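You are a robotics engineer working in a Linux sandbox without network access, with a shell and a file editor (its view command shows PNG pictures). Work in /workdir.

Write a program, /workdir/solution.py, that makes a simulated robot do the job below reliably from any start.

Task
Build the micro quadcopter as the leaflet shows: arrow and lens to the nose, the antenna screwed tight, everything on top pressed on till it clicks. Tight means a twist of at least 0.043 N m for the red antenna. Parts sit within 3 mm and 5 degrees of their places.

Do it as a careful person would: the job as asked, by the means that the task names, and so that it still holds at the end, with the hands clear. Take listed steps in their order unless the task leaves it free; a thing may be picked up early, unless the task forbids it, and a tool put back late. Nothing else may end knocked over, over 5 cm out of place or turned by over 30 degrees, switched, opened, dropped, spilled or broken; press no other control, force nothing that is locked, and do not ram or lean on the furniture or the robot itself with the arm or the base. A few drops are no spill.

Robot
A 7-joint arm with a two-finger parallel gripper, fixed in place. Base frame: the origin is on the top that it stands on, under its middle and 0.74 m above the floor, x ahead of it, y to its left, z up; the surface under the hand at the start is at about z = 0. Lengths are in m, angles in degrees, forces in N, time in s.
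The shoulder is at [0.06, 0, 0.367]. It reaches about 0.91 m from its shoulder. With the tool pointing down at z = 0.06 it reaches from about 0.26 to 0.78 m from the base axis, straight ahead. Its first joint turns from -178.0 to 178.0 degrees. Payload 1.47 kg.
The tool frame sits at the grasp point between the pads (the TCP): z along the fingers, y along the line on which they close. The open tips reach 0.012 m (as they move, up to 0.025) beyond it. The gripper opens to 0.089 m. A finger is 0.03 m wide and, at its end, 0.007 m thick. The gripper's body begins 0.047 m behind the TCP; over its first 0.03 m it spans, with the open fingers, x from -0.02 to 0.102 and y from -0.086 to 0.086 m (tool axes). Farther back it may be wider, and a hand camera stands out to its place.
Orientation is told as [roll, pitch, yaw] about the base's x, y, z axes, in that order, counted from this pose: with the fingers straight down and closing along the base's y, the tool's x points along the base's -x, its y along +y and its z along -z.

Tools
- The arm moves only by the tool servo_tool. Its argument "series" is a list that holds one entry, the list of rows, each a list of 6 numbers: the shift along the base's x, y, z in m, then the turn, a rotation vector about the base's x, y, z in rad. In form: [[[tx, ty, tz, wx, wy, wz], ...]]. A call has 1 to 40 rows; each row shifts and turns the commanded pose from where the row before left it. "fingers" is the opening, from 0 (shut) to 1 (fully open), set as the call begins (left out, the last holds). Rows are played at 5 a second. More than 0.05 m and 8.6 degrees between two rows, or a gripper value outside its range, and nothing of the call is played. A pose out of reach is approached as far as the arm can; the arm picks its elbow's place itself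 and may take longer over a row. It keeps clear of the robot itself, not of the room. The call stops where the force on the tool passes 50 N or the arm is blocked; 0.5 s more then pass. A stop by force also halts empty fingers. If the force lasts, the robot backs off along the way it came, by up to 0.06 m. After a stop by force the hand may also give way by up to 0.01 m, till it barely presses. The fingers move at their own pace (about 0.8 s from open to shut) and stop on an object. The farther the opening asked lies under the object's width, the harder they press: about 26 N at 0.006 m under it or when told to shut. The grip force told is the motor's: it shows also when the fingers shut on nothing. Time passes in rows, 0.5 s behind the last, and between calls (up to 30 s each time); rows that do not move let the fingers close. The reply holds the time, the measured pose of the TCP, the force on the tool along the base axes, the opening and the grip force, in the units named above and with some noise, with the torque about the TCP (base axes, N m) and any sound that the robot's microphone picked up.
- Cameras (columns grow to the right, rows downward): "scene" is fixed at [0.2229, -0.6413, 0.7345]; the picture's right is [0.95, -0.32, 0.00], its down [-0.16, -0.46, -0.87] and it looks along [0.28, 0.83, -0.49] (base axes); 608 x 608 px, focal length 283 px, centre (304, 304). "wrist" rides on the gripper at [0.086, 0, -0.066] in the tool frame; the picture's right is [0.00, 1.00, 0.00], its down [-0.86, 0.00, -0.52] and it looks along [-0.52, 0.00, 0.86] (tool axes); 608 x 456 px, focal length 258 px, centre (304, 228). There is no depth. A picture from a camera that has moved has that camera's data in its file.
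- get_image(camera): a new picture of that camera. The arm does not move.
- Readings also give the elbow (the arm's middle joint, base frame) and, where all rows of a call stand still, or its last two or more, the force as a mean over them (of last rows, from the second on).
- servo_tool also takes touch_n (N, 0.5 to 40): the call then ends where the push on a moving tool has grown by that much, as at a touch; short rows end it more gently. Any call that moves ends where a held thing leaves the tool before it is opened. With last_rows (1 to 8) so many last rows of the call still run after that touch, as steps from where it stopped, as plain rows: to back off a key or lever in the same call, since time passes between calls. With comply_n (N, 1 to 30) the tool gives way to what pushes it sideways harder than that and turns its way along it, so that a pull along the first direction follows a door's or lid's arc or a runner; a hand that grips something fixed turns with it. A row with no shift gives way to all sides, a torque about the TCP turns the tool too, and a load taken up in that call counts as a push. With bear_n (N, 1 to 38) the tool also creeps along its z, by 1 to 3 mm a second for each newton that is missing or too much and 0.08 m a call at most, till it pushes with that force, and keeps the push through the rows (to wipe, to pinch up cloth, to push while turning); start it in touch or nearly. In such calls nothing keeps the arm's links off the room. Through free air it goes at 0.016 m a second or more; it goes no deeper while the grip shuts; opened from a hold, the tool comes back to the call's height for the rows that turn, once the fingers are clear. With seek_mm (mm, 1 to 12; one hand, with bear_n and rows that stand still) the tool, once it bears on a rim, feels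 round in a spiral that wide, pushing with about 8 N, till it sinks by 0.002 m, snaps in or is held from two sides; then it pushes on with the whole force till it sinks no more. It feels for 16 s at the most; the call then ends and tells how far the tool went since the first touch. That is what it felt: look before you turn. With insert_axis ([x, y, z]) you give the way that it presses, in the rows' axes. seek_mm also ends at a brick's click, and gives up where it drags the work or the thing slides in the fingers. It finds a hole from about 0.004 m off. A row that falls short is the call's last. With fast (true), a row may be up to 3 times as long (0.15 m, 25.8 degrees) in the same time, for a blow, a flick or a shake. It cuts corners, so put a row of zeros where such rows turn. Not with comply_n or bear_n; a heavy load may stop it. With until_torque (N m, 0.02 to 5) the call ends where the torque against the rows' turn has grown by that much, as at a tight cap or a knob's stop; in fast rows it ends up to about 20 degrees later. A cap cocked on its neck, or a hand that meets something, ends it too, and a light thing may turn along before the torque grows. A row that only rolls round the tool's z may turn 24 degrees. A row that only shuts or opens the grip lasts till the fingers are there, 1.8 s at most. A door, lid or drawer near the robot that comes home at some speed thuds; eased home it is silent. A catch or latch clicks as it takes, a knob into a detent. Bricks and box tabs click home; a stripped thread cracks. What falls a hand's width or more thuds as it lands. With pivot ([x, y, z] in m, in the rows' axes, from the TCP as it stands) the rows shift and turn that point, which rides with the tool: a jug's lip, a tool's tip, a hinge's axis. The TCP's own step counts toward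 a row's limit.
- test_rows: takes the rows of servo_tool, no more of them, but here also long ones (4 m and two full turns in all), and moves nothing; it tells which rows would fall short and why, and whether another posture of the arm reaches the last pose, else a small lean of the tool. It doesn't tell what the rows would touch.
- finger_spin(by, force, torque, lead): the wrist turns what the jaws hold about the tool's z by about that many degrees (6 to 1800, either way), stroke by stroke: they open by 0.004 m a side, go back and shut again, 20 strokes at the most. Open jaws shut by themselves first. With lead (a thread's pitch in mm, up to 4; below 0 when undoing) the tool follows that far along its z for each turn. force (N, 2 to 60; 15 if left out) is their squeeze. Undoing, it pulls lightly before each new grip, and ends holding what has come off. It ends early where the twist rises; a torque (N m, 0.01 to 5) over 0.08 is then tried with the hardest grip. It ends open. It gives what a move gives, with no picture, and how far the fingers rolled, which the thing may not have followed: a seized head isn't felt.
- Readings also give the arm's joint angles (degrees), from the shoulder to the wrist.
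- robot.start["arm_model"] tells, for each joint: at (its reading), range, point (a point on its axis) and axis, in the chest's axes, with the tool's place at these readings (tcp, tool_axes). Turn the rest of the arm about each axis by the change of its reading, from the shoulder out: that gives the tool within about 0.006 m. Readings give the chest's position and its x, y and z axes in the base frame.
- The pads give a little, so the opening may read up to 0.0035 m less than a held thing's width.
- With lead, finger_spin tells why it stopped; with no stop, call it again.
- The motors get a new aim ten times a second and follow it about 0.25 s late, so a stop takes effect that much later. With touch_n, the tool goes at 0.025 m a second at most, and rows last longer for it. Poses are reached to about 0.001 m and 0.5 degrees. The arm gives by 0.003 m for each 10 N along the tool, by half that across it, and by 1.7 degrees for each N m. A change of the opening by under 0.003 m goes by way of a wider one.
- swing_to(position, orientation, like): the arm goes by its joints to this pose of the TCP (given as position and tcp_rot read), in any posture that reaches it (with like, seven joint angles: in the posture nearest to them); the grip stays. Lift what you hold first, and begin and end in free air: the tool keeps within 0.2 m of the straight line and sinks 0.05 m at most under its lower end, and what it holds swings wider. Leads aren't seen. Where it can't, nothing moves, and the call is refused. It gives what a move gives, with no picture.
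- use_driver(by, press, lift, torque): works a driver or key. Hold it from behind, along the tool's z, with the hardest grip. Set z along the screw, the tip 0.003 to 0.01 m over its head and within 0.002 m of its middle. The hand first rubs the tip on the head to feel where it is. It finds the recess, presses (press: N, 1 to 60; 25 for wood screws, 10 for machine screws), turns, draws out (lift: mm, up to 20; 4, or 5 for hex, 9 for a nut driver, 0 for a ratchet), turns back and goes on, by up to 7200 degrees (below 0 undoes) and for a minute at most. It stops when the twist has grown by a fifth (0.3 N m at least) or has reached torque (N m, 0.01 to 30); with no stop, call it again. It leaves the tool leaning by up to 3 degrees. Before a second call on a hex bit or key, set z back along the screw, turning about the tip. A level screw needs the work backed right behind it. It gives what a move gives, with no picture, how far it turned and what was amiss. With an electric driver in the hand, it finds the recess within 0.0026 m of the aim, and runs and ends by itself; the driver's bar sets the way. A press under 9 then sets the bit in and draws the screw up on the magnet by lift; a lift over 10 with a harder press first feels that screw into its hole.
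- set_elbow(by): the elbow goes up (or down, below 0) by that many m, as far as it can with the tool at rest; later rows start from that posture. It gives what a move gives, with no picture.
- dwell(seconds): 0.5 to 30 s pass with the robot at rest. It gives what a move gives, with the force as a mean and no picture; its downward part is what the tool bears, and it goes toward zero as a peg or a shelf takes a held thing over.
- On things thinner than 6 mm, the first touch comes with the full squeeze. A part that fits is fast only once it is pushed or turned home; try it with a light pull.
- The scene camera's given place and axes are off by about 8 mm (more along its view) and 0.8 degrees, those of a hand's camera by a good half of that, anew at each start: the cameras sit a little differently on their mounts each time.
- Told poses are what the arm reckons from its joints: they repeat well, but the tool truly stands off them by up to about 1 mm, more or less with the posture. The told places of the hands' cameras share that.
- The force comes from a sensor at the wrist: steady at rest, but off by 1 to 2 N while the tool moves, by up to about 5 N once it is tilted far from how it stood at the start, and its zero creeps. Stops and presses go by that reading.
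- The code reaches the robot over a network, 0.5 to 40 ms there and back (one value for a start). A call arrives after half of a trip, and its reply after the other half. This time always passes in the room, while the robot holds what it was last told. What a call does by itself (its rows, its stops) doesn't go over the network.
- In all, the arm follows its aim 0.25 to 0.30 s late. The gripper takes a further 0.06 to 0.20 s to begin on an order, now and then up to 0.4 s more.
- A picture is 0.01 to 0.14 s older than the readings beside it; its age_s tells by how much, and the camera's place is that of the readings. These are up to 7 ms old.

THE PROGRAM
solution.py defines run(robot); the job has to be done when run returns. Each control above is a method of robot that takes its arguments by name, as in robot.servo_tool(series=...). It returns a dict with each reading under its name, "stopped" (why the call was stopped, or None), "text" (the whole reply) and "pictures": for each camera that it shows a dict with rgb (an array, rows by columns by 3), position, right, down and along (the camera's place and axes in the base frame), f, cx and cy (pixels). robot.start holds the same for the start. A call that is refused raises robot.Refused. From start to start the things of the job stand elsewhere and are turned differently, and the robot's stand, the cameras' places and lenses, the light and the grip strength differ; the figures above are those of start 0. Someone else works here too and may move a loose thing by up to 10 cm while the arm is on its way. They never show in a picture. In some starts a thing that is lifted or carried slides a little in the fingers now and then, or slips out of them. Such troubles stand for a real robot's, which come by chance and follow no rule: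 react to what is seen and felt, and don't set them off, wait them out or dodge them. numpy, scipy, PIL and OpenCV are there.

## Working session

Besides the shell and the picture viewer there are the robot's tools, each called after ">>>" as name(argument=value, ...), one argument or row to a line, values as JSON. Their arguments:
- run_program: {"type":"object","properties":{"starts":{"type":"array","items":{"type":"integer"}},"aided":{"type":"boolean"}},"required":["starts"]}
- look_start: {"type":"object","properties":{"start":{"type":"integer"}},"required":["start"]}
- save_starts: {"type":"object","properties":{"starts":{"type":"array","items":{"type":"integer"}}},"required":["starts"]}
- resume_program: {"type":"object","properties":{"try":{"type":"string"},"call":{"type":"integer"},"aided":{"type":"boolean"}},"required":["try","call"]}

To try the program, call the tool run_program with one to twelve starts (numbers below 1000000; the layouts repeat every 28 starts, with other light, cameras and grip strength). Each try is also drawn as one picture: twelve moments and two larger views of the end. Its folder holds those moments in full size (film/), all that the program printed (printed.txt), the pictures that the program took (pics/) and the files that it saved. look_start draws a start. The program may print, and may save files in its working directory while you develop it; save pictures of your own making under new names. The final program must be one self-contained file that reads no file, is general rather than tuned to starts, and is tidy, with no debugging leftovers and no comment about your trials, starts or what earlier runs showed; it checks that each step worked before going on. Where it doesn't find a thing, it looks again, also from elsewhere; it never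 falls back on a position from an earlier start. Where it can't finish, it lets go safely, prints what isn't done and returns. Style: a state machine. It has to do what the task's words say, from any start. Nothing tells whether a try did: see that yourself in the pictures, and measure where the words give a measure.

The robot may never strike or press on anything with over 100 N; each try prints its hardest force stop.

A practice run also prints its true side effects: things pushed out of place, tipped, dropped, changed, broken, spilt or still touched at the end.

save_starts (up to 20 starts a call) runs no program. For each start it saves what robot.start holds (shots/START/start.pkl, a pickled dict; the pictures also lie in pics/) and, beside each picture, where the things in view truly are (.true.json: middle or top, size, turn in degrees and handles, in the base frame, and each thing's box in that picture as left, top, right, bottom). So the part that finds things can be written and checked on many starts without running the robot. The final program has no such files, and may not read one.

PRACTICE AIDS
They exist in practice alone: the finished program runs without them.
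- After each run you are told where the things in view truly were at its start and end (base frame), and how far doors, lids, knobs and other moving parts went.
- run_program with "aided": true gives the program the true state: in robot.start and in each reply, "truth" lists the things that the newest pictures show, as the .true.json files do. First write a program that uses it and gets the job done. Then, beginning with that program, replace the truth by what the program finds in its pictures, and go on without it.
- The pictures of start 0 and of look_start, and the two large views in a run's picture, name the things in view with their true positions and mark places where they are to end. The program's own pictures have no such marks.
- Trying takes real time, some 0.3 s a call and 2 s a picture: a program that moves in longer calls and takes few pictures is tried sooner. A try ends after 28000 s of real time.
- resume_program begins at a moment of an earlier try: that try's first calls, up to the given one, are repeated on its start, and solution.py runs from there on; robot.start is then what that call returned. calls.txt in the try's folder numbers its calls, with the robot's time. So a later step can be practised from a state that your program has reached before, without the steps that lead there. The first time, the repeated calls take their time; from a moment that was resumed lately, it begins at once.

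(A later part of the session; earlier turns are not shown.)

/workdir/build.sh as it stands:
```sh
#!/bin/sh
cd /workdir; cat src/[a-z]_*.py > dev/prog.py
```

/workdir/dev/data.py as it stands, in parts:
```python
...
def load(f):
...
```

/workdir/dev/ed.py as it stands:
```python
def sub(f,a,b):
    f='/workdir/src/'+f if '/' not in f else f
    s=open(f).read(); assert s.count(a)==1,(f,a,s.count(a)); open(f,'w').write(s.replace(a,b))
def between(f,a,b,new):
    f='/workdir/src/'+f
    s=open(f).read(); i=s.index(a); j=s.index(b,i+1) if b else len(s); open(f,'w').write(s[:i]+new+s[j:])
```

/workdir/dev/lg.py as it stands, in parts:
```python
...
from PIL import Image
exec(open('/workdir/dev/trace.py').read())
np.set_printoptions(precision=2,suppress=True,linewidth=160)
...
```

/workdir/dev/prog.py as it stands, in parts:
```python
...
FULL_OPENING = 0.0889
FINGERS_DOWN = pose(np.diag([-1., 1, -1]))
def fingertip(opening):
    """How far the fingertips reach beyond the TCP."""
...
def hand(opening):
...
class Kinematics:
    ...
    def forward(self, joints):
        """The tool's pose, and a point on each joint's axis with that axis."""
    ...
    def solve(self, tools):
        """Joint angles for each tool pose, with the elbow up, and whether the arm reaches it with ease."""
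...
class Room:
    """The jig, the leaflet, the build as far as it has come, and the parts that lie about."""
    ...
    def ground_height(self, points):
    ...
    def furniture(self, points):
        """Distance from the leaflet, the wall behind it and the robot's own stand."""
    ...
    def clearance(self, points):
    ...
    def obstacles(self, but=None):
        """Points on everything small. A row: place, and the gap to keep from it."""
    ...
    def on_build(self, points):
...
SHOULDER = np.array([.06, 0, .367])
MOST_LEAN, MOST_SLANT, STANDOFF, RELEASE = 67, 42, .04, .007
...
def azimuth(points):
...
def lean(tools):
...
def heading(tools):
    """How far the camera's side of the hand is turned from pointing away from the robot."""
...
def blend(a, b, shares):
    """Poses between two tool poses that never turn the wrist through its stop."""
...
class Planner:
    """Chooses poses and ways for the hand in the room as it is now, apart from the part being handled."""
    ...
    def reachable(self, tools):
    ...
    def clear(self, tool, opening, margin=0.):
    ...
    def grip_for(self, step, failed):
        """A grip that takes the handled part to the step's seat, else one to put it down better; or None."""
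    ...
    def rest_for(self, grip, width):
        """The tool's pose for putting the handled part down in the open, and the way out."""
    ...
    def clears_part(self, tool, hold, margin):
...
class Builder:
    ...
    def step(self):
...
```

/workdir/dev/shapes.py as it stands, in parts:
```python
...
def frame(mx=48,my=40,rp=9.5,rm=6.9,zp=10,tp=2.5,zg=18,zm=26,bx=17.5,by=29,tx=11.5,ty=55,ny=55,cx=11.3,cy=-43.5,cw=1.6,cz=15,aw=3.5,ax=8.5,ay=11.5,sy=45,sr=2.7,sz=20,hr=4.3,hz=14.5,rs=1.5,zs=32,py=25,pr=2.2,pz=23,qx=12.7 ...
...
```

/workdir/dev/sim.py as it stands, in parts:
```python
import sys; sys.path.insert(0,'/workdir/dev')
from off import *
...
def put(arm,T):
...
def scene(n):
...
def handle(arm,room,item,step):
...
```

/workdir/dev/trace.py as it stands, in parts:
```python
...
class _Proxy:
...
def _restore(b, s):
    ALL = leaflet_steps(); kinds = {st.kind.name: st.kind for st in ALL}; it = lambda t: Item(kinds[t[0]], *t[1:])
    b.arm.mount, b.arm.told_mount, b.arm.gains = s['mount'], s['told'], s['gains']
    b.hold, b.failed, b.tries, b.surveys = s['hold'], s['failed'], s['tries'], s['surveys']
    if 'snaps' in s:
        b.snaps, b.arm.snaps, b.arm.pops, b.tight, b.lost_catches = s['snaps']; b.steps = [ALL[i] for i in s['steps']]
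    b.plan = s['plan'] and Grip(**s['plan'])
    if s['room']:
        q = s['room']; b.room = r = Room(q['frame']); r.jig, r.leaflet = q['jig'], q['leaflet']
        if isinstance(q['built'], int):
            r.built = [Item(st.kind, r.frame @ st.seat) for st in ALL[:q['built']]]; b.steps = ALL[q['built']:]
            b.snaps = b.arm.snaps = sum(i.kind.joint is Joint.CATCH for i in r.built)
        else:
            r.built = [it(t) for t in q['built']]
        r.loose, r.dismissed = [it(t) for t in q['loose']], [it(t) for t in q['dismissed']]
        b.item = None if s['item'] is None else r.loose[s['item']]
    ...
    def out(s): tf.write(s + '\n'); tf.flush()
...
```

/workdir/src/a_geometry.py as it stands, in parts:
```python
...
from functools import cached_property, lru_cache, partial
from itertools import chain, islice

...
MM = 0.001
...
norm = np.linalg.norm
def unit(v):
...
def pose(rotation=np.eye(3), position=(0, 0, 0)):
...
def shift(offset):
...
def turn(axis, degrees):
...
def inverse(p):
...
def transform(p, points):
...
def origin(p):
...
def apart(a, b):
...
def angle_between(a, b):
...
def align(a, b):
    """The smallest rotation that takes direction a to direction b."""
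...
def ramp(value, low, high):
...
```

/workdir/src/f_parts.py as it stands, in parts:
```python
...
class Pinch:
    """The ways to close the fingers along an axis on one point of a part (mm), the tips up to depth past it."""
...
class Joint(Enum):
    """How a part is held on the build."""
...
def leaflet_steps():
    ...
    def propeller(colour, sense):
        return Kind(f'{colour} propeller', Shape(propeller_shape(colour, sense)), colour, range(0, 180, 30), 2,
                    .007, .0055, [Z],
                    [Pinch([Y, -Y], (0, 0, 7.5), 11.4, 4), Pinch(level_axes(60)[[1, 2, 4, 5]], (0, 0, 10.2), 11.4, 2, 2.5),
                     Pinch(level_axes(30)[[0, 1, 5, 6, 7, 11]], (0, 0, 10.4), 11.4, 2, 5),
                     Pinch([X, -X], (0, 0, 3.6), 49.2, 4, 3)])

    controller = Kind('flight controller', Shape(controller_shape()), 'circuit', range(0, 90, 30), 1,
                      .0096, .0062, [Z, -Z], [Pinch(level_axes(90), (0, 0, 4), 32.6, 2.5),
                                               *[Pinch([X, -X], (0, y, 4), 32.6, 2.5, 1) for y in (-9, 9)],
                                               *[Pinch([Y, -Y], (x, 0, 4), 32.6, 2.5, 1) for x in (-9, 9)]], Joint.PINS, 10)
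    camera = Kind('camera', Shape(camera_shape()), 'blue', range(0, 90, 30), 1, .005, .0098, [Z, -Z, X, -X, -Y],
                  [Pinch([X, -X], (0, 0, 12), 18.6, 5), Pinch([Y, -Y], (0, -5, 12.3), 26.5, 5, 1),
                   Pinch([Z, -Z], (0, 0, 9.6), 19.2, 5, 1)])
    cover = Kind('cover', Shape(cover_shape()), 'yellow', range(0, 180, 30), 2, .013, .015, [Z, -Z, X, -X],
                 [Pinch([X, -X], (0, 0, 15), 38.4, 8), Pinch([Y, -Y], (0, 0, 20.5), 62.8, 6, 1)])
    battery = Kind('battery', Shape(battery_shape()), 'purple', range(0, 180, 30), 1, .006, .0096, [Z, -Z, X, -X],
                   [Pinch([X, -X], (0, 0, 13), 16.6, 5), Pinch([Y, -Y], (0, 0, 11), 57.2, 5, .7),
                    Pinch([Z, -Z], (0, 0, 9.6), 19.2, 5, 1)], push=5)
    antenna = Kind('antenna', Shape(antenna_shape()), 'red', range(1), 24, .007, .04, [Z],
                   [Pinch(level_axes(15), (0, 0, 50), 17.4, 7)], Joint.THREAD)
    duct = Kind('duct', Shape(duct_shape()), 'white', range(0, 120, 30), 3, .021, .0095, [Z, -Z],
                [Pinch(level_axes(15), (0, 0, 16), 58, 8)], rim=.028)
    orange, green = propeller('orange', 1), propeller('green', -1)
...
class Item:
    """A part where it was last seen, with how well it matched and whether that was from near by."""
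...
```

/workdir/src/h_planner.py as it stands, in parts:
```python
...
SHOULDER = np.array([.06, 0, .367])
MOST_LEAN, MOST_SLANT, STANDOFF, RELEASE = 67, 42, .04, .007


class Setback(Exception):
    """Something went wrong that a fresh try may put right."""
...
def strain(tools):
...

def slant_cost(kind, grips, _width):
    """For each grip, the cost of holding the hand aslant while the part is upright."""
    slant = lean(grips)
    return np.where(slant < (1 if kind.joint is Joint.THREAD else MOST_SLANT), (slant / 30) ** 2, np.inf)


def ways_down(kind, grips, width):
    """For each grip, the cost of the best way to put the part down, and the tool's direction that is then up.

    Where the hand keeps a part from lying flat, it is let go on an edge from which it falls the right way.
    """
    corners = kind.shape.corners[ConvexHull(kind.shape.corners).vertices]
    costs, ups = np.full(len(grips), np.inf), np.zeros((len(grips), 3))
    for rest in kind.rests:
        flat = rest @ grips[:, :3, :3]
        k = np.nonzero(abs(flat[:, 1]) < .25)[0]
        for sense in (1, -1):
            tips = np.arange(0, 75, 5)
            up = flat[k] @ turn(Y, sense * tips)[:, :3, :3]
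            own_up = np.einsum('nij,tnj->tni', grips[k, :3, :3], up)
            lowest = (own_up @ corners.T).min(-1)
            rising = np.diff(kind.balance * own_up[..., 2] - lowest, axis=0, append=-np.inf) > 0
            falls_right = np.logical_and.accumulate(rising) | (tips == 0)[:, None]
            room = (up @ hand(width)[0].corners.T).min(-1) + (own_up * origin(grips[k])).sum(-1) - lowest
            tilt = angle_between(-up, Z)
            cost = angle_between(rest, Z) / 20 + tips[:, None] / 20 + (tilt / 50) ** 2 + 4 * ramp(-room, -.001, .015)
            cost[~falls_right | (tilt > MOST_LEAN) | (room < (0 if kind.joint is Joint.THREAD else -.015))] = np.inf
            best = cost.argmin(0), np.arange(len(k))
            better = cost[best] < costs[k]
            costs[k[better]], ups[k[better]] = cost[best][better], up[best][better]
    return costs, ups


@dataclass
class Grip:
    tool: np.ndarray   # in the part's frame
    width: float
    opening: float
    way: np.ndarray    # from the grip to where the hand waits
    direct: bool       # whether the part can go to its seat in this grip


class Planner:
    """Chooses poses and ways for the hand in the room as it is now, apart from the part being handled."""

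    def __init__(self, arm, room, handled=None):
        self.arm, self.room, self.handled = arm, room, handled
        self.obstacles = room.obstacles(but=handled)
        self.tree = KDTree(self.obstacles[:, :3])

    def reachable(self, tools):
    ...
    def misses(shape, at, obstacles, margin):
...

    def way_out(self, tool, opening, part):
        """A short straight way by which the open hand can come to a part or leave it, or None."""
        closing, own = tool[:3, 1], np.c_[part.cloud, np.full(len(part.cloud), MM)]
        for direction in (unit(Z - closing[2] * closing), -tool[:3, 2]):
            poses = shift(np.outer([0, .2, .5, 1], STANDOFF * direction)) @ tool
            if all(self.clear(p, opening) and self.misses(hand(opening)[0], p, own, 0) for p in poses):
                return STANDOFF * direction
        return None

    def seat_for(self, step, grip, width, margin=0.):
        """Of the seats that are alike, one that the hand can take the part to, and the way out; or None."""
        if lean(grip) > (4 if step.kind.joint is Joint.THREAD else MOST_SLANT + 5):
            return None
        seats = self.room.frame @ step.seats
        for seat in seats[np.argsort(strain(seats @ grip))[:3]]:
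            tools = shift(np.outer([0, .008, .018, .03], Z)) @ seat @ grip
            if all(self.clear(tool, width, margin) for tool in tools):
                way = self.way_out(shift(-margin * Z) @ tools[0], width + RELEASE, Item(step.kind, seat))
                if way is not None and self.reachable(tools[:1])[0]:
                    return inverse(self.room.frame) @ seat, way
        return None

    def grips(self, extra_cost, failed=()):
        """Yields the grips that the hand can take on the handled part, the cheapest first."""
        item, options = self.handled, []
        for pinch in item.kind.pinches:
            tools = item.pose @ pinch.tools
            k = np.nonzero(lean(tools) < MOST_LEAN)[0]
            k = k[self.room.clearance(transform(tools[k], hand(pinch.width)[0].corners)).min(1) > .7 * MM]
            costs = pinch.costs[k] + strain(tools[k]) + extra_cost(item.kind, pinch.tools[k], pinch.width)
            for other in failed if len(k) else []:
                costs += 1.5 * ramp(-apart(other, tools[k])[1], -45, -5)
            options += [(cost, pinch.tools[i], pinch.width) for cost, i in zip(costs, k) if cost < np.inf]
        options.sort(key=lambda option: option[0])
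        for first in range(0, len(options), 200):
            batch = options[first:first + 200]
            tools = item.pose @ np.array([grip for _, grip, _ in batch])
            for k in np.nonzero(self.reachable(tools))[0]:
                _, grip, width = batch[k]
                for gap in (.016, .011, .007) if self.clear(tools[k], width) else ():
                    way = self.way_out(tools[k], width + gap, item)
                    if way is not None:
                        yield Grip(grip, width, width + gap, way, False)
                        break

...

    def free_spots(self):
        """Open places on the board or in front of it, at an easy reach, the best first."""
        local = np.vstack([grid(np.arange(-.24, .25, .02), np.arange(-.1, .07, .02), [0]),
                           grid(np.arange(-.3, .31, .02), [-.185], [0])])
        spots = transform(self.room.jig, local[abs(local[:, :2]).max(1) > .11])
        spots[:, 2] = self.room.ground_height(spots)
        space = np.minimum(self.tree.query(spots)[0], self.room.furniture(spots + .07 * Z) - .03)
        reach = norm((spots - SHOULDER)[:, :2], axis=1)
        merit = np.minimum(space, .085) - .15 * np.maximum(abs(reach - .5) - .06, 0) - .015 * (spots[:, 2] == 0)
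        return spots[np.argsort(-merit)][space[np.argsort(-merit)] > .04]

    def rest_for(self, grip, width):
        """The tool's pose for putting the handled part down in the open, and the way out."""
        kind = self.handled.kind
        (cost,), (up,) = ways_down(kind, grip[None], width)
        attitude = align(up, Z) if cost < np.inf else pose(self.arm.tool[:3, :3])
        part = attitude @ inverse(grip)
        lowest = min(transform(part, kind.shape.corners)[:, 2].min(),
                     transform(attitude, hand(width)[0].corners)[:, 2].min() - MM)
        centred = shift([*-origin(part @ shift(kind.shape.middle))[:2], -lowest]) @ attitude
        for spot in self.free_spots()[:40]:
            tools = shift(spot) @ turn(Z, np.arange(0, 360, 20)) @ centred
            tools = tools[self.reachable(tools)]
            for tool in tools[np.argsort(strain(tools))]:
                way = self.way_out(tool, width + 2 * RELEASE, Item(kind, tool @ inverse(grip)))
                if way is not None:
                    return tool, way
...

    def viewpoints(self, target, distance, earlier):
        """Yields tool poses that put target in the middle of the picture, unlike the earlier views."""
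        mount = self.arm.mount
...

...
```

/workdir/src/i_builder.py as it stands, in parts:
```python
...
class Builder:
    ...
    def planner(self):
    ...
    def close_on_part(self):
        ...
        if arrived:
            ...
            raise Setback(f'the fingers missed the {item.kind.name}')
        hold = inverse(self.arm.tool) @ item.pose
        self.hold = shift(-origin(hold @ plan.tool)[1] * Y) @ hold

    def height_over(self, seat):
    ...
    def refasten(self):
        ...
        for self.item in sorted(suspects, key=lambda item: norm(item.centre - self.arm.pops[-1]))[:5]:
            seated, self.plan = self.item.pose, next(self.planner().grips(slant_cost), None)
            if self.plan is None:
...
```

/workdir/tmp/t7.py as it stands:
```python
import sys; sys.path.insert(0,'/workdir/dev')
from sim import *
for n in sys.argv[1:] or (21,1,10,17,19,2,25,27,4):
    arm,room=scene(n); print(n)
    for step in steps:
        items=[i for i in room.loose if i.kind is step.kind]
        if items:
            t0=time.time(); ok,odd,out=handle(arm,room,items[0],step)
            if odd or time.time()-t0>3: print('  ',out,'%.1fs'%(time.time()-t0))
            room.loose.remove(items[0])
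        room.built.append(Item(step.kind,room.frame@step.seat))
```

```bash
cd /workdir && cat > tmp/c2.py <<'EOF'
import sys; sys.path.insert(0,'/workdir/dev')
from sim import *
arm,room=scene(4)
item=[i for i in room.loose if i.kind.name=='cover'][0]
print('robot in jig',transform(inverse(room.jig),SHOULDER[None]), 'item',item.centre)
P=Planner(arm,room,item)
for pinch in item.kind.pinches:
    tools=item.pose@pinch.tools; k=np.nonzero(lean(tools)<MOST_LEAN)[0]
    k=k[room.clearance(transform(tools[k],hand(pinch.width)[0].corners)).min(1)>.7*MM]
    joints,easy=arm.kinematics.solve(tools[k])
    reached,points,axes=arm.kinematics.forward(joints)
    elbow, wrist, flange = points[:, 3], points[:, 5], points[:, 6]
    balls = np.stack([wrist + .03 * axes[:, 5], wrist - .03 * axes[:, 5], flange, flange - .07 * axes[:, 6], .75 * wrist + .25 * elbow, (wrist + elbow) / 2], 1)
    g=room.clearance(balls)
    seen=set()
    for i,j,e,r,gg in zip(k,joints,easy,reached,g):
        key=tuple(tools[i][:3,:3].round(2).ravel())
        if key in seen: continue
        seen.add(key)
        print(round(lean(tools[i])),round(heading(tools[i])),j.round(),e,round(apart(r,tools[i])[0]*1e3,1),(gg*1e3).round())
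print('---- antenna')
arm,room=scene(2)
item=[i for i in room.loose if i.kind.name=='antenna'][0]
print((inverse(room.jig)@item.pose).round(3))
P=Planner(arm,room,item); G=P.grip_for(steps[4],[]); T=item.pose@G.tool; put(arm,shift(G.way)@T)
tool,way=P.rest_for(G.tool,G.width); goal=shift(.025*Z)@tool
print(origin(T),G.way,heading(T),origin(tool),heading(tool),lean(tool))
for p in (arm.tool,goal):
    print(P.clear(p,G.width,-MM),P.clears_part(p,inverse(G.tool),-MM),P.reachable(p[None]),arm.kinematics.solve(p[None]))
for h in (.06,.1,.15,.2):
    a,b=(np.r_[origin(p)[:2],h] for p in (arm.tool,goal)); s=np.linspace(0,1,15); ac=shift(np.linspace(a,b,15))@blend(arm.tool,goal,s)
    print(h,[int(P.clear(p,G.width,.005)) for p in ac],P.reachable(ac).astype(int))
print(arm.kinematics.solve(ac)[0].round())
EOF
python tmp/c2.py
```

```text
robot in jig [[-0.36 -0.28  0.34]] item [0.69 0.43 0.02]
51 154 [  38.   93.   -4.    3.   -2.  120. -153.] False 228.1 [128. 175. 117. 108. 199. 246.]
59 151 [  36.   94.   -2.    2.   -1.  125. -151.] False 247.8 [144. 191. 133. 124. 212. 256.]
43 -23 [ 40.  93.  -5.   5.  -4. 114.  25.] False 206.5 [114. 160. 102.  93. 187. 237.]
36 -21 [ 41.  93.  -7.   6.  -5. 107.  24.] False 175.0 [ 98. 144.  84.  76. 174. 226.]
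31 -18 [43. 93. -9.  8. -7. 99. 23.] False 141.2 [ 85. 130.  67.  60. 162. 217.]
43 -115 [19. 95. 24. 18. 16. 75. 94.] False 53.2 [243. 205. 138. 191. 237. 246.]
34 -114 [22. 93. 18. 15. 13. 78. 99.] False 60.2 [237. 233. 155. 209. 256. 257.]
25 -113 [ 26.  92.  12.  14.  10.  81. 103.] False 69.4 [215. 256. 146. 187. 270. 269.]
17 -112 [ 29.  91.   7.  13.   6.  84. 106.] False 80.9 [190. 235. 131. 163. 252. 278.]
13 -111 [ 33.  91.   3.  11.   2.  88. 109.] False 94.5 [165. 211. 115. 137. 231. 274.]
15 -110 [ 36.  91.  -1.  10.  -1.  91. 111.] False 109.6 [138. 185.  99. 111. 208. 255.]
22 -109 [ 40.  92.  -5.   9.  -4.  95. 113.] False 125.4 [111. 157.  82.  85. 185. 236.]
15 70 [ 36.  91.  -1.  10.  -1.  91. -69.] False 110.0 [138. 185.  98. 111. 208. 255.]
13 69 [ 33.  91.   3.  11.   2.  88. -71.] False 94.9 [165. 211. 115. 137. 231. 274.]
17 68 [ 29.  91.   7.  13.   6.  84. -74.] False 81.3 [190. 235. 131. 163. 252. 278.]
25 67 [ 26.  92.  12.  14.  10.  81. -77.] False 69.8 [215. 256. 146. 187. 270. 269.]
34 66 [ 22.  93.  17.  15.  13.  78. -81.] False 60.6 [237. 233. 155. 209. 256. 257.]
43 65 [ 19.  95.  24.  18.  16.  75. -86.] False 53.5 [243. 205. 138. 191. 238. 246.]
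53 64 [ 13.  97.  45.  21.   5.  71. -88.] False 44.7 [217. 172. 119. 163. 214. 233.]
63 62 [ 11.  95.  32.  28.  28.  71. -97.] False 49.5 [195. 148.  97. 133. 198. 225.]
---- antenna
[[-0.09  0.02  1.   -0.18]
 [ 0.96  0.27  0.08 -0.12]
 [-0.27  0.96 -0.04  0.  ]
 [ 0.    0.    0.    1.  ]]
[0.19 0.16 0.05] [-0.    0.    0.04] -46.31858456990196 [0.45 0.07 0.05] 89.46783826674107 59.999999999999986
True False [ True] (array([[ 36.34,   8.46,   0.76, 157.18,  23.45,  45.05,  11.75]]), array([ True]))
True True [ True] (array([[ -21.79,   39.82,    6.95,  122.15,   53.54,   65.81, -159.95]]), array([ True]))
0.06 [1, 1, 1, 1, 0, 1, 0, 1, 1, 1, 1, 1, 1, 1, 1] [1 1 1 1 1 1 1 1 1 1 1 1 1 1 1]
0.1 [1, 1, 1, 1, 1, 1, 1, 1, 1, 1, 1, 1, 1, 1, 1] [1 1 1 1 1 1 1 1 1 1 1 1 1 1 1]
0.15 [1, 1, 1, 1, 1, 1, 1, 1, 1, 1, 1, 1, 1, 1, 1] [1 1 1 1 1 1 1 1 1 1 1 1 1 1 1]
0.2 [1, 1, 1, 1, 1, 1, 1, 1, 1, 1, 1, 1, 1, 1, 1] [1 1 1 1 1 1 1 1 1 1 1 1 1 1 1]
[[  35.  -15.   -1.  156.   16.   69.   21.]
 [  30.  -16.   -1.  156.   17.   67.    8.]
 [  26.  -16.   -1.  156.   19.   65.   -5.]
 [  21.  -15.   -1.  156.   21.   64.  -18.]
 [  17.  -14.   -1.  155.   23.   63.  -31.]
 [  12.  -12.   -0.  154.   26.   62.  -44.]
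 [   8.  -10.   -0.  152.   30.   62.  -57.]
 [   4.   -7.    0.  150.   33.   63.  -70.]
 [  -0.   -4.    0.  148.   36.   64.  -83.]
 [  -4.   -1.    1.  145.   39.   65.  -96.]
 [  -8.    3.    1.  142.   42.   67. -107.]
 [ -11.    7.    2.  139.   45.   69. -119.]
 [ -14.   11.    3.  135.   47.   71. -130.]
 [ -18.   15.    3.  132.   50.   74. -140.]
 [ -20.   20.    4.  128.   52.   77. -149.]]
```

```bash
cd /workdir && python - <<'EOF'
import sys; sys.path.insert(0,'dev')
from ed import *
between('h_planner.py','def slant_cost(','class Planner:','''def slant_cost(kind, grips, _width):
    """For each grip, the cost of holding the hand aslant while the part is upright."""
    slant = lean(grips)
    return np.where(slant < (1 if kind.joint is Joint.THREAD else MOST_SLANT), (slant / 30) ** 2, np.inf)


def ways_down(kind, grips, width, most_tilt=180):
    """For each grip, the best way to put the part down: its cost, the tool's direction that is then up, and
    the part's direction that is up once it lies.

    Where the hand keeps a part from lying flat, it is let go on an edge from which it falls the right way.
    """
    corners, tips = kind.shape.corners[ConvexHull(kind.shape.corners).vertices], np.arange(0, 75, 5)
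    costs, ups, rests = np.full(len(grips), np.inf), np.zeros((len(grips), 3)), np.zeros((len(grips), 3))
    for rest, sense in product([r for r in kind.rests if angle_between(r, Z) <= most_tilt], (1, -1)):
        flat = rest @ grips[:, :3, :3]
        k = np.nonzero(abs(flat[:, 1]) < .25)[0]
        up = flat[k] @ turn(Y, sense * tips)[:, :3, :3]
        own_up = np.einsum('nij,tnj->tni', grips[k, :3, :3], up)
        lowest = (own_up @ corners.T).min(-1)
        rising = np.diff(kind.balance * own_up[..., 2] - lowest, axis=0, append=-np.inf) > 0
        falls_right = np.logical_and.accumulate(rising) | (tips == 0)[:, None]
        room = (up @ hand(width)[0].corners.T).min(-1) + (own_up * origin(grips[k])).sum(-1) - lowest
        leaning = angle_between(-up, Z)
        cost = angle_between(rest, Z) / 12 + tips[:, None] / 20 + (leaning / 50) ** 2 + 4 * ramp(-room, -.001, .015)
        cost[~falls_right | (leaning > MOST_LEAN) | (room < (0 if kind.joint is Joint.THREAD else -.015))] = np.inf
        best = cost.argmin(0), np.arange(len(k))
        better = cost[best] < costs[k]
        costs[k[better]], ups[k[better]], rests[k[better]] = cost[best][better], up[best][better], rest
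    return costs, ups, rests


def moving_cost(kind, grips, width):
    """For each grip, the cost of putting the part down elsewhere, if need be just as it hangs."""
    return np.minimum(ways_down(kind, grips, width)[0], 20)


@dataclass
class Grip:
    tool: np.ndarray   # in the part's frame, as the fingers begin to close
    held: np.ndarray   # the same, once they have turned the part square
    width: float
    opening: float
    way: np.ndarray    # from the grip to where the hand waits
    direct: bool = False   # whether the part can go to its seat in this grip


''')
between('h_planner.py','    def way_out(','    def seat_for(','''    def way_out(self, tool, opening, part):
        """A short straight way by which the open hand can come to a part or leave it, or None."""
        closing, cloud = tool[:3, 1], part.cloud
        up, own = unit(Z - closing[2] * closing), np.c_[cloud, np.full(len(cloud), MM)]
        for way in STANDOFF * np.array([up, -tool[:3, 2], *turn(closing, [35, -35])[:, :3, :3] @ up]):
            poses = shift(np.outer([0, .2, .5, 1], way)) @ tool
            if (all(self.clear(p, opening) and self.misses(hand(opening)[0], p, own, 0) for p in poses)
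                    and self.room.furniture(cloud + way).min() > 2 * MM):
                return way
        return None

''')
between('h_planner.py','    def grips(','    def free_spots(','''    def grips(self, item, extra_cost, failed=(), skews=(pose(),)):
        """Yields the grips that the hand can take on a part, the cheapest first."""
        options = []
        for pinch, skew in product(item.kind.pinches, skews):
            tips = shift(fingertip(pinch.width) * Z)
            grips = pinch.tools @ tips @ skew @ inverse(tips)
            tools = item.pose @ grips
            k = np.nonzero(lean(tools) < MOST_LEAN)[0]
            k = k[self.room.clearance(transform(tools[k], hand(pinch.width)[0].corners)).min(1) > .7 * MM]
            costs = pinch.costs[k] + strain(tools[k]) + extra_cost(item.kind, pinch.tools[k], pinch.width)
            for other in failed if len(k) else []:
                costs += 1.5 * ramp(-apart(other, tools[k])[1], -45, -5)
            options += [(cost, grips[i], pinch.tools[i], pinch.width) for cost, i in zip(costs, k) if cost < np.inf]
        options.sort(key=lambda option: option[0])
        gaps = (.016, .011, .007) if len(skews) == 1 else (.026, .018)
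        for first in range(0, len(options), 200):
            batch = options[first:first + 200]
            tools = item.pose @ np.array([option[1] for option in batch])
            for k in np.nonzero(self.reachable(tools))[0]:
                _, grip, held, width = batch[k]
                for opening in np.minimum(np.add(gaps, width), FULL_OPENING) if self.clear(tools[k], width) else ():
                    way = self.way_out(tools[k], opening, item)
                    if way is not None:
                        yield Grip(grip, held, width, opening, way)
                        break

    def righting_grips(self, item, failed=()):
        """Yields the grips in which a part can be put down upright, or at least nearer to that."""
        most_tilt = max(angle_between(item.pose[:3, 2], Z) - 45, 0)
        return self.grips(item, lambda *grips: ways_down(*grips, most_tilt)[0], failed)

    def grip_for(self, step, failed):
        """A grip that takes the handled part to the step's seat, else one to put it down better; or None."""
        item = self.handled
        for grip in islice(self.grips(item, slant_cost, failed), 150) if step else ():
            if self.seat_for(step, grip.tool, grip.width):
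                return replace(grip, direct=True)
        return next(chain(self.righting_grips(item, failed), self.grips(item, moving_cost, failed),
                          self.grips(item, moving_cost, failed, SKEWS)), None)

''')
between('h_planner.py','    def rest_for(','    def viewpoints(','''    def rests(self, grip, width):
        """Yields tool poses for putting the handled part down in the open, the way out, and how it then lies."""
        kind = self.handled.kind
        (cost,), (up,), (rest,) = ways_down(kind, grip[None], width)
        attitude = align(up, Z) if cost < np.inf else pose(self.arm.tool[:3, :3])
        part = attitude @ inverse(grip)
        lowest = min(transform(part, kind.shape.corners)[:, 2].min(),
                     transform(attitude, hand(width)[0].corners)[:, 2].min() - MM)
        centred = shift([*-origin(part @ shift(kind.shape.middle))[:2], -lowest]) @ attitude
        lying = (align(part[:3, :3] @ rest, Z) if cost < np.inf else pose()) @ pose(part[:3, :3])
        lying = lying @ shift(-kind.shape.middle)
        lying = shift(-transform(lying, kind.shape.corners)[:, 2].min() * Z) @ lying
        for spot in self.free_spots()[:40]:
            places = shift(spot) @ turn(Z, np.arange(0, 360, 20))
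            places = places[self.reachable(places @ centred)]
            for place in places[np.argsort(strain(places @ centred))]:
                way = self.way_out(place @ centred, width + 2 * RELEASE, Item(kind, place @ centred @ inverse(grip)))
                if way is not None:
                    yield place @ centred, way, Item(kind, place @ lying)

    def rest_for(self, grip, width):
        """The tool's pose for putting the handled part down so that it can be righted, and the way out."""
        first = None
        for tool, way, lying in islice(self.rests(grip, width), 0, 120, 3):
            if lying.pose[2, 2] > .9 or len(list(islice(self.righting_grips(lying), 4))) == 4:
                return tool, way
            first = first or (tool, way)
        if first is None:
            raise Setback(f'no room to put the {self.handled.kind.name} down')
        return first

''')
sub('h_planner.py',"MOST_LEAN, MOST_SLANT, STANDOFF, RELEASE = 67, 42, .04, .007\n","MOST_LEAN, MOST_SLANT, STANDOFF, RELEASE = 67, 42, .04, .007\nSKEWS = [turn(axis, degrees) for axis in (X, Z) for degrees in (20, -20)]\n")
sub('a_geometry.py','import chain, islice','import chain, islice, product')
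sub('i_builder.py',"""        hold = inverse(self.arm.tool) @ item.pose
        self.hold = shift(-origin(hold @ plan.tool)[1] * Y) @ hold
""","""        off = inverse(self.arm.tool) @ tool
        self.hold = shift(-origin(off)[1] * Y) @ off @ inverse(plan.held)
""")
sub('i_builder.py',"next(self.planner().grips(slant_cost), None)","next(self.planner().grips(self.item, slant_cost), None)")
sub('f_parts.py',"""[Pinch([X, -X], (0, 0, 15), 38.4, 8), Pinch([Y, -Y], (0, 0, 20.5), 62.8, 6, 1)])""","""[Pinch([X, -X], (0, 0, 15), 38.4, 8), Pinch([Y, -Y], (0, 0, 20.5), 62.8, 6, 1),
                  *[Pinch([X, -X], (0, y, 16), 38.4, 2, 1.5) for y in (-14, 14)]])""")
sub('/workdir/dev/trace.py',"Grip(**s['plan'])","Grip(**{'held': s['plan']['tool'], **s['plan']})")
sub('/workdir/dev/sim.py',"tool,way=P.rest_for(G.tool,G.width)","put(arm,shift(G.way)@T); sk=apart(G.tool,G.held)[1]>1; G.tool=G.held; out+=' SKEW'*int(sk); tool,way=P.rest_for(G.tool,G.width)")
EOF
./build.sh; python tmp/t7.py 17 4 25 2 21 10 27
```

```text
17
   cover r0.58 tilt47: [w38+7 lean45 slant9 head52] 0.5s
   batter r0.74 tilt90: [w57+16 lean20 slant70 head-81] down lean45 tilt25 drop0 ->0 [w16+16 lean0 slant0 head87] 0.7s
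   orange r0.67 tilt158: [w11+7 lean8 slant160 head-16] down lean8 tilt158 drop0 ->179 [w11+16 lean0 slant180 head-1] down lean0 tilt179 drop0 ->179 [w11+16 lean0 slant180 head-1] down lean0 tilt179 drop0 ->179 [w11+16 lean0 slant180 head-1] down lean0 tilt179 drop0 ->179 [w11+16 lean0 slant180 head-1] down lean0 tilt179 drop0 ->179 30.4s
4
   flight r0.88 tilt0: [w32+16 lean29 slant29 head29] down lean29 tilt0 drop0 ->0 [w32+16 lean0 slant0 head87] 1.2s
   cover r0.84 tilt30: [w62+26 lean21 slant52 head-117] SKEW down lean45 tilt4 drop0 ->0 [w38+16 lean0 slant0 head-32] 1.3s
   batter r0.81 tilt180: [w57+16 lean49 slant130 head-9] down lean9 tilt120 drop0 ->90 [w57+16 lean50 slant40 head-2] down lean15 tilt24 drop0 ->0 [w16+16 lean0 slant0 head87] 1.1s
25
   flight r0.82 tilt180: [w32+16 lean10 slant170 head-7] down lean9 tilt180 drop0 ->180 [w32+16 lean50 slant130 head-70] down lean64 tilt65 drop0 ->0 [w32+16 lean0 slant0 head-25] 4.5s
   duct r0.39 tilt0: [w58+16 lean29 slant29 head-1] 0.7s
   green  r0.85 tilt0: [w11+16 lean30 slant30 head46] 0.5s
2
   antenn r0.39 tilt92: [w17+16 lean32 slant59 head-46] down lean59 tilt0 drop0 ->0 [w17+16 lean0 slant0 head6] 1.7s
   green  r0.42 tilt0: [w11+16 lean39 slant40 head27] 0.5s
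21
   camera r0.86 tilt180: [w18+16 lean59 slant120 head5] down lean10 tilt110 drop0 ->90 [w18+16 lean50 slant40 head-5] down lean19 tilt20 drop0 ->0 [w18+16 lean0 slant0 head-46] 1.0s
   duct r0.59 tilt32: [w58+16 lean32 slant0 head-4] 0.8s
   duct r0.52 tilt32: [w58+16 lean32 slant0 head-2] 0.8s
   orange r0.88 tilt0: [w11+16 lean30 slant30 head-11] 0.5s
   orange r0.86 tilt0: [w11+16 lean29 slant29 head44] 0.4s
10
   flight r0.58 tilt32: [w32+7 lean26 slant20 head22] 0.9s
   batter r0.83 tilt180: [w57+16 lean59 slant120 head-20] down lean10 tilt110 drop0 ->89 [w57+16 lean59 slant30 head1] 0.8s
   orange r0.65 tilt89: [w11+16 lean6 slant90 head-3] down lean50 tilt40 drop0 ->0 [w11+16 lean0 slant0 head-27] 0.9s
27
   cover r0.64 tilt38: [w38+16 lean28 slant9 head-87] 0.5s
   antenn r0.40 tilt0: [w17+16 lean9 slant9 head-1] down lean9 tilt0 drop0 ->0 [w17+16 lean0 slant0 head-3] 2.0s
   duct r0.50 tilt31: [w58+16 lean31 slant0 head13] 0.9s
   orange r0.56 tilt92: [w11+16 lean14 slant89 head-19] down lean64 tilt25 drop0 ->0 [w11+16 lean0 slant0 head-37] 1.0s
```

```bash
cd /workdir && python - <<'EOF'
import sys; sys.path.insert(0,'dev')
from ed import *
sub('f_parts.py',"Pinch([X, -X], (0, 0, 3.6), 49.2, 4, 3)]","Pinch([Y, -Y], (0, 0, 3.5), 11.4, 2, 1), Pinch([X, -X], (0, 0, 3.6), 49.2, 4, 3)]")
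EOF
./build.sh; cat > tmp/c3.py <<'EOF'
import sys; sys.path.insert(0,'/workdir/dev')
from sim import *
seed=int(sys.argv[1]); rng=np.random.default_rng(seed); T0=time.time()
def settle(kind,room,xy,R):
    C=np.vstack([kind.shape.corners,kind.shape.cloud[::4]])-(0,0,kind.balance)
    def need(R):
        p=C@np.swapaxes(R,-1,-2)+(*xy,0); return (room.ground_height(p)-p[...,2]).max(-1)
    D=turn(turn(Z,np.arange(0,360,22.5))[:,:3,0],1)[0,:,:3,:3] if 0 else Rotation.from_rotvec(np.radians(1.5)*turn(Z,np.arange(0,360,22.5))[:,:3,0]).as_matrix()
    for _ in range(150):
        h=need(D@R); k=h.argmin()
        if h[k]>=need(R)-1e-7: break
        R=D[k]@R
    return pose(R,(*xy,need(R)))@shift((0,0,-kind.balance))
scenes={n:scene(n) for n in (21,1,10,17,19,2,25,27,4)}
bad=tot=0
while time.time()-T0<float(sys.argv[2]):
    n=rng.choice(list(scenes)); arm,r0=scenes[n]; i=rng.choice([0,1,2,3,4,5,8,9,12]) if len(sys.argv)<4 else int(sys.argv[3]); step=steps[i]; kind=step.kind
    room=Room(r0.frame); room.leaflet=r0.leaflet; room.loose=list(r0.loose)
    for s in steps[:i+1]:
        its=[x for x in room.loose if x.kind is s.kind]
        if its: room.loose.remove(its[0])
        if s is not step: room.built.append(Item(s.kind,room.frame@s.seat))
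    xy=transform(room.jig,[[rng.uniform(-.35,.35),rng.uniform(-.2,.14),0]])[0,:2]
    if not .27<norm(xy)<.85: continue
    T=settle(kind,room,xy,Rotation.random(random_state=rng).as_matrix() if rng.random()<.7 else turn(Z,rng.uniform(0,360))[:3,:3]); item=Item(kind,T)
    if room.on_build(item.cloud).any() or room.furniture(item.cloud).min()<.015 or room.furniture(item.cloud+.06*Z).min()<0 or KDTree(room.obstacles()[:,:3]).query(item.cloud)[0].min()<.015: continue
    room.loose.append(item); put(arm,shift(origin(room.frame)+.15*Z)@turn(Z,azimuth(origin(room.frame))+180)@FINGERS_DOWN)
    loc=(inverse(room.jig)@T)[:3,3].round(3); t=time.time()
    ok,odd,out=handle(arm,room,item,step); tot+=1; bad+=not ok
    if not ok or out.count('down')>2: print('OK ' if ok else 'BAD',n,i,loc,out,'%.0fs'%(time.time()-t),flush=True)
    if not ok: pickle.dump((n,i,T),open(f'/workdir/tmp/bad_{seed}_{tot}.pkl','wb'))
print(bad,'of',tot)
EOF
python tmp/t7.py 17 | tail -1; (python tmp/c3.py 1 280 > tmp/o1.txt 2>&1 &  python tmp/c3.py 2 280 > tmp/o2.txt 2>&1; wait); cat tmp/o1.txt tmp/o2.txt | cut -c1-330
```

```text
   orange r0.67 tilt158: [w11+7 lean51 slant110 head-20] down lean45 tilt65 drop0 ->0 [w11+16 lean0 slant0 head-58] 0.8s
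BAD 19 9 [-0.14 -0.05  0.  ] orange r0.47 tilt143: [w49+16 lean7 slant140 head7] down lean7 tilt143 drop0 ->143 [w49+16 lean8 slant140 head-9] down lean8 tilt143 drop0 ->143 [w49+16 lean8 slant140 head-9] down lean8 tilt143 drop0 ->143 [w49+16 lean8 slant140 head-9] down lean8 tilt143 drop0 ->143 [w49+16 lean8 slant140 head-9] d
BAD 19 2 [-0.07  0.12  0.02] cover r0.60 tilt177: [w38+16 lean2 slant180 head-135] down lean0 tilt180 drop0 ->180 [w38+16 lean59 slant120 head9] NOCARRY down lean60 tilt59 drop9 ->0 [w38+16 lean0 slant0 head-77] 3s
BAD 10 9 [ 0.3   0.02 -0.01] orange r0.85 tilt156: NOGRIP 1s
BAD 25 8 [-0.1  -0.18  0.  ] duct r0.44 tilt89: [w58+16 lean53 slant40 head-118] NOROUTE 3s
BAD 21 12 [ 0.31  0.   -0.02] orange r0.85 tilt90: NOGRIP 1s
BAD 25 1 [-0.33  0.03 -0.02] camera r0.43 tilt90: [w18+16 lean0 slant89 head161] NOROUTE NOCARRY down lean54 tilt35 drop10 ->0 [w18+16 lean0 slant0 head43] 3s
BAD 2 12 [0.26 0.02 0.  ] orange r0.69 tilt143: [w11+18 lean9 slant152 head24] SKEW NOREST 4s
BAD 21 4 [-0.08 -0.19 -0.02] antenn r0.49 tilt85: NOGRIP 3s
OK  4 9 [-0.3   0.05 -0.01] orange r0.49 tilt150: [w11+26 lean9 slant150 head-87] SKEW down lean9 tilt153 drop0 ->179 [w11+16 lean0 slant180 head-7] down lean0 tilt179 drop0 ->179 [w11+16 lean50 slant130 head-126] down lean64 tilt65 drop0 ->0 [w11+16 lean0 slant0 head57] 5s
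BAD 2 3 [0.19 0.14 0.01] batter r0.70 tilt179: [w57+16 lean59 slant120 head39] down lean10 tilt109 drop0 ->89 [w57+16 lean59 slant29 head6] NOCARRY 2s
9 of 148
BAD 27 9 [-0.31 -0.01 -0.01] orange r0.45 tilt144: NOGRIP 1s
BAD 4 8 [-0.05 -0.18  0.  ] duct r0.48 tilt90: [w58+16 lean62 slant29 head175] NOROUTE NOCARRY 3s
BAD 2 2 [ 0.2  -0.14  0.02] cover r0.59 tilt149: [w62+16 lean49 slant99 head-145] NOCARRY down lean54 tilt45 drop0 ->0 [w38+16 lean0 slant0 head-83] 3s
BAD 19 12 [ 0.34 -0.11 -0.01] orange r0.81 tilt143: [w11+18 lean9 slant152 head-76] SKEW NOREST 4s
BAD 25 9 [ 0.08 -0.15 -0.01] orange r0.58 tilt179: NOGRIP 1s
BAD 10 5 [ 0.18 -0.06  0.02] duct r0.70 tilt90: [w58+16 lean60 slant29 head-14] NOCARRY 2s
6 of 156
```

```bash
cd /workdir && python - <<'EOF'
import sys; sys.path.insert(0,'dev')
from ed import *
sub('h_planner.py',"align(up, Z) if cost < np.inf else pose(self.arm.tool[:3, :3])","align(up, Z) if cost < np.inf else FINGERS_DOWN")
sub('h_planner.py',"""        lowest = min(transform(part, kind.shape.corners)[:, 2].min(),
                     transform(attitude, hand(width)[0].corners)[:, 2].min() - MM)
""","""        hands = np.vstack([hand(opening)[0].corners for opening in (width, width + 2 * RELEASE)])
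        lowest = min(transform(part, kind.shape.corners)[:, 2].min(), transform(attitude, hands)[:, 2].min() - MM)
""")
EOF
./build.sh; cat > tmp/c4.py <<'EOF'
import sys,glob; sys.path.insert(0,'/workdir/dev')
from sim import *
import prog
scenes={}
orig=Planner.route
def route(self,goal,opening,hold=None):
    w=orig(self,goal,opening,hold)
    if w is None:
        start=self.arm.tool
        print('   route fails: start',origin(start).round(2),round(lean(start)),round(heading(start)),'goal',origin(goal).round(2),round(lean(goal)),round(heading(goal)))
        for h in (.1,.2,.3):
            a,b=(np.r_[origin(p)[:2],h] for p in (start,goal)); s=np.linspace(0,1,15); ac=shift(np.linspace(a,b,15))@blend(start,goal,s)
            f=lambda L:''.join(str(int(x)) for x in L)
            up,down=(shift(np.linspace(0*Z,q-origin(p),6))@p for p,q in ((start,a),(goal,b)))
            print('     ',h,'up',f(self.clear(p,opening,-MM) for p in up),f(self.clears_part(p,hold,-MM) for p in up),'across',f(self.clear(p,opening,.005) for p in ac),'reach',f(self.reachable(ac)),'easy',f(self.arm.kinematics.solve(ac)[1]),'down',f(self.clear(p,opening,-MM) for p in down),f(self.clears_part(p,hold,-MM) for p in down))
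        j,e=self.arm.kinematics.solve(ac)
        if not e.all(): print(j[~e][[0,-1]].round())
    return w
Planner.route=route
for f in sorted(glob.glob('tmp/bad_*.pkl')):
    n,i,T=pickle.load(open(f,'rb'))
    if n not in scenes: scenes[n]=scene(n)
    arm,r0=scenes[n]; step=steps[i]
    room=Room(r0.frame); room.leaflet=r0.leaflet; room.loose=list(r0.loose)
    for s in steps[:i+1]:
        its=[x for x in room.loose if x.kind is s.kind]
        if its: room.loose.remove(its[0])
        if s is not step: room.built.append(Item(s.kind,room.frame@s.seat))
    item=Item(step.kind,T); room.loose.append(item); put(arm,shift(origin(room.frame)+.15*Z)@turn(Z,azimuth(origin(room.frame))+180)@FINGERS_DOWN)
    print(f,n,(inverse(room.jig)@T)[:3,3].round(3),T[2,:3].round(2)); print('  ',handle(arm,room,item,step)[::2])
EOF
python tmp/c4.py | cut -c1-260
```

```text
tmp/bad_1_104.pkl 2 [0.26 0.02 0.  ] [-0.33  0.49 -0.81]
   (True, 'orange r0.69 tilt143: [w11+18 lean9 slant152 head24] SKEW down lean0 tilt160 drop0 ->179 [w11+16 lean0 slant180 head-3] down lean0 tilt180 drop0 ->180 [w11+16 lean50 slant130 head-62] down lean64 tilt65 drop0 ->0 [w11+16 lean0 slant0 head56]')
tmp/bad_1_110.pkl 21 [-0.08 -0.19 -0.02] [-0.47  0.88  0.08]
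   (False, 'antenn r0.49 tilt85: NOGRIP')
tmp/bad_1_13.pkl 19 [-0.07  0.12  0.02] [-0.05  0.02 -1.  ]
   route fails: start [0.6  0.17 0.09] 60 9 goal [0.64 0.16 0.1 ] 60 -75
      0.1 up 111111 111111 across 111111111111111 reach 110111111111111 easy 110111111111111 down 111111 111111
      0.2 up 111111 111111 across 111111111111111 reach 001111111111111 easy 001111111111111 down 111111 111111
      0.3 up 111111 111111 across 111111111111111 reach 011111111111111 easy 011111111111111 down 111111 111111
[[ 133.  -24. -114.  145.    5.  -35.  -28.]
 [ 133.  -24. -114.  145.    5.  -35.  -28.]]
   (False, 'cover r0.60 tilt177: [w38+16 lean2 slant180 head-135] down lean0 tilt180 drop0 ->180 [w38+16 lean59 slant120 head9] NOCARRY down lean60 tilt59 drop9 ->0 [w38+16 lean0 slant0 head-77]')
tmp/bad_1_141.pkl 2 [0.19 0.14 0.01] [-0.01  0.   -1.  ]
   route fails: start [0.5  0.29 0.08] 60 6 goal [0.31 0.28 0.1 ] 30 131
      0.1 up 111111 111111 across 111111111100111 reach 111111100111111 easy 111111100111111 down 111111 111111
      0.2 up 111111 111111 across 111111111111111 reach 111111000111111 easy 111111000111111 down 111111 111111
      0.3 up 111111 111111 across 111111111111111 reach 011111111111111 easy 011111111111111 down 111111 111111
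[[ 142.  -16. -109.  154.    1.  -39.  -18.]
 [ 142.  -16. -109.  154.    1.  -39.  -18.]]
   (False, 'batter r0.70 tilt179: [w57+16 lean59 slant120 head39] down lean10 tilt109 drop0 ->89 [w57+16 lean59 slant29 head6] NOCARRY')
tmp/bad_1_26.pkl 10 [ 0.3   0.02 -0.01] [-0.39  0.06 -0.92]
   (False, 'orange r0.85 tilt156: NOGRIP')
tmp/bad_1_3.pkl 19 [-0.14 -0.05  0.  ] [ 0.11  0.58 -0.81]
   (True, 'orange r0.47 tilt143: [w49+16 lean7 slant140 head7] down lean0 tilt140 drop0 ->143 [w49+16 lean64 slant80 head54] down lean40 tilt39 drop15 ->0 [w11+16 lean0 slant0 head-32]')
tmp/bad_1_37.pkl 25 [-0.1  -0.18  0.  ] [ 0.14 -0.99  0.  ]
   route fails: start [ 0.11 -0.28  0.11] 0 4 goal [ 0.12 -0.25  0.08] 54 -120
      0.1 up 111111 111111 across 111111111111111 reach 111111111110001 easy 111111111110001 down 111111 111111
      0.2 up 111111 111111 across 111111111111111 reach 111111111111100 easy 111111111111100 down 111111 111111
      0.3 up 111111 111111 across 111111111111111 reach 111111111111110 easy 111111111111110 down 111111 111111
[[-40. -17.   1. 148. -40.  89. 172.]
 [-40. -17.   1. 148. -40.  89. 172.]]
   (False, 'duct r0.44 tilt89: [w58+16 lean53 slant40 head-118] NOROUTE')
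tmp/bad_1_46.pkl 21 [ 0.31  0.   -0.02] [ 0.05  1.   -0.  ]
   (False, 'orange r0.85 tilt90: NOGRIP')
tmp/bad_1_97.pkl 25 [-0.33  0.03 -0.02] [ 0. -1. -0.]
   route fails: start [ 0.33 -0.04  0.09] 20 -96 goal [ 0.3  -0.04  0.07] 0 162
      0.1 up 111111 111111 across 111111111111111 reach 111111111111000 easy 111111111111000 down 111111 111111
      0.2 up 111111 111111 across 111111111111111 reach 111111111111000 easy 111111111111110 down 111111 111111
      0.3 up 111111 111111 across 111111111111111 reach 111111111111111 easy 111111111111111 down 111111 111111
   route fails: start [ 0.3  -0.04  0.07] 0 162 goal [ 0.31 -0.53  0.07] 55 45
      0.1 up 111111 111111 across 111011111111111 reach 000000111110011 easy 000010111110011 down 111111 111111
      0.2 up 111111 111111 across 111111111111111 reach 000000000001111 easy 000000100001111 down 111111 111111
      0.3 up 111111 111111 across 111111111111111 reach 111111111111111 easy 111111111111111 down 111111 111111
   (False, 'camera r0.43 tilt90: [w18+16 lean0 slant89 head161] NOROUTE NOCARRY down lean54 tilt35 drop10 ->0 [w18+16 lean0 slant0 head43]')
tmp/bad_2_115.pkl 25 [ 0.08 -0.15 -0.01] [-0.01 -0.   -1.  ]
   (False, 'orange r0.58 tilt179: NOGRIP')
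tmp/bad_2_129.pkl 10 [ 0.18 -0.06  0.02] [-0.99  0.14 -0.  ]
   route fails: start [0.63 0.21 0.09] 60 -14 goal [0.42 0.24 0.1 ] 30 131
      0.1 up 111111 111111 across 111101011011111 reach 111111011111111 easy 111111011111111 down 111111 111111
      0.2 up 111111 111111 across 111111111111111 reach 110001111111111 easy 110001111111111 down 111111 111111
      0.3 up 111111 111111 across 111111111111111 reach 001111111111111 easy 001111111111111 down 111111 111111
[[  78.   32.  -66.  136.  -22.  -35.   53.]
 [  20.   10.   -1.  120. -145.    9.  144.]]
   (False, 'duct r0.70 tilt90: [w58+16 lean60 slant29 head-14] NOCARRY')
tmp/bad_2_24.pkl 27 [-0.31 -0.01 -0.01] [ 0.36 -0.46 -0.81]
   (False, 'orange r0.45 tilt144: NOGRIP')
tmp/bad_2_29.pkl 4 [-0.05 -0.18  0.  ] [-0.8 -0.6 -0. ]
   route fails: start [0.39 0.1  0.11] 0 -1 goal [0.4  0.07 0.08] 63 178
      0.1 up 111111 111111 across 111111111111111 reach 111111111111001 easy 111111111111001 down 111111 111111
      0.2 up 111111 111111 across 111111111111111 reach 111111111111000 easy 111111111111000 down 111111 111111
      0.3 up 111111 111111 across 111111111111111 reach 111111111111000 easy 111111111111000 down 111111 111111
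[[   1.   20.    1.  102.   15.  109. -165.]
 [  -0.   28.    1.   95.   16.  117.  169.]]
   route fails: start [0.4  0.07 0.08] 63 178 goal [0.49 0.32 0.09] 30 -37
      0.1 up 111111 111111 across 111111100000011 reach 100111111111111 easy 100111111111111 down 111111 111111
      0.2 up 111111 111111 across 111111111111111 reach 001111111111111 easy 001111111111111 down 111111 111111
      0.3 up 111111 111111 across 111111111111111 reach 001111111111111 easy 001111111111111 down 111111 111111
[[  -0.   28.    1.   95.   16.  117.  169.]
 [   2.   27.    1.   95.   17.  116. -175.]]
   (False, 'duct r0.48 tilt90: [w58+16 lean62 slant29 head175] NOROUTE NOCARRY')
tmp/bad_2_62.pkl 2 [ 0.2  -0.14  0.02] [ 0.51  0.04 -0.86]
   route fails: start [0.52 0.12 0.08] 50 -146 goal [0.5  0.29 0.07] 55 6
      0.1 up 111111 111111 across 111111111111111 reach 111111100011111 easy 111111100011111 down 111111 111111
      0.2 up 111111 111111 across 111111111111111 reach 111111111100011 easy 111111111100011 down 111111 111111
      0.3 up 111111 111111 across 111111111111111 reach 111111111110000 easy 111111111110000 down 111111 111111
[[ 118.  -31.  -80.  152.   35.  -27.  -20.]
 [ 135.  -10. -103.  153.   -3.  -29.  -10.]]
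   (False, 'cover r0.59 tilt149: [w62+16 lean49 slant99 head-145] NOCARRY down lean54 tilt45 drop0 ->0 [w38+16 lean0 slant0 head-83]')
tmp/bad_2_76.pkl 19 [ 0.34 -0.11 -0.01] [-0.32  0.5  -0.81]
   (True, 'orange r0.81 tilt143: [w11+18 lean9 slant152 head-76] SKEW down lean0 tilt160 drop0 ->179 [w11+16 lean0 slant180 head1] down lean0 tilt180 drop0 ->180 [w11+16 lean50 slant130 head-117] down lean64 tilt65 drop0 ->0 [w11+16 lean0 slant0 head61]')
```

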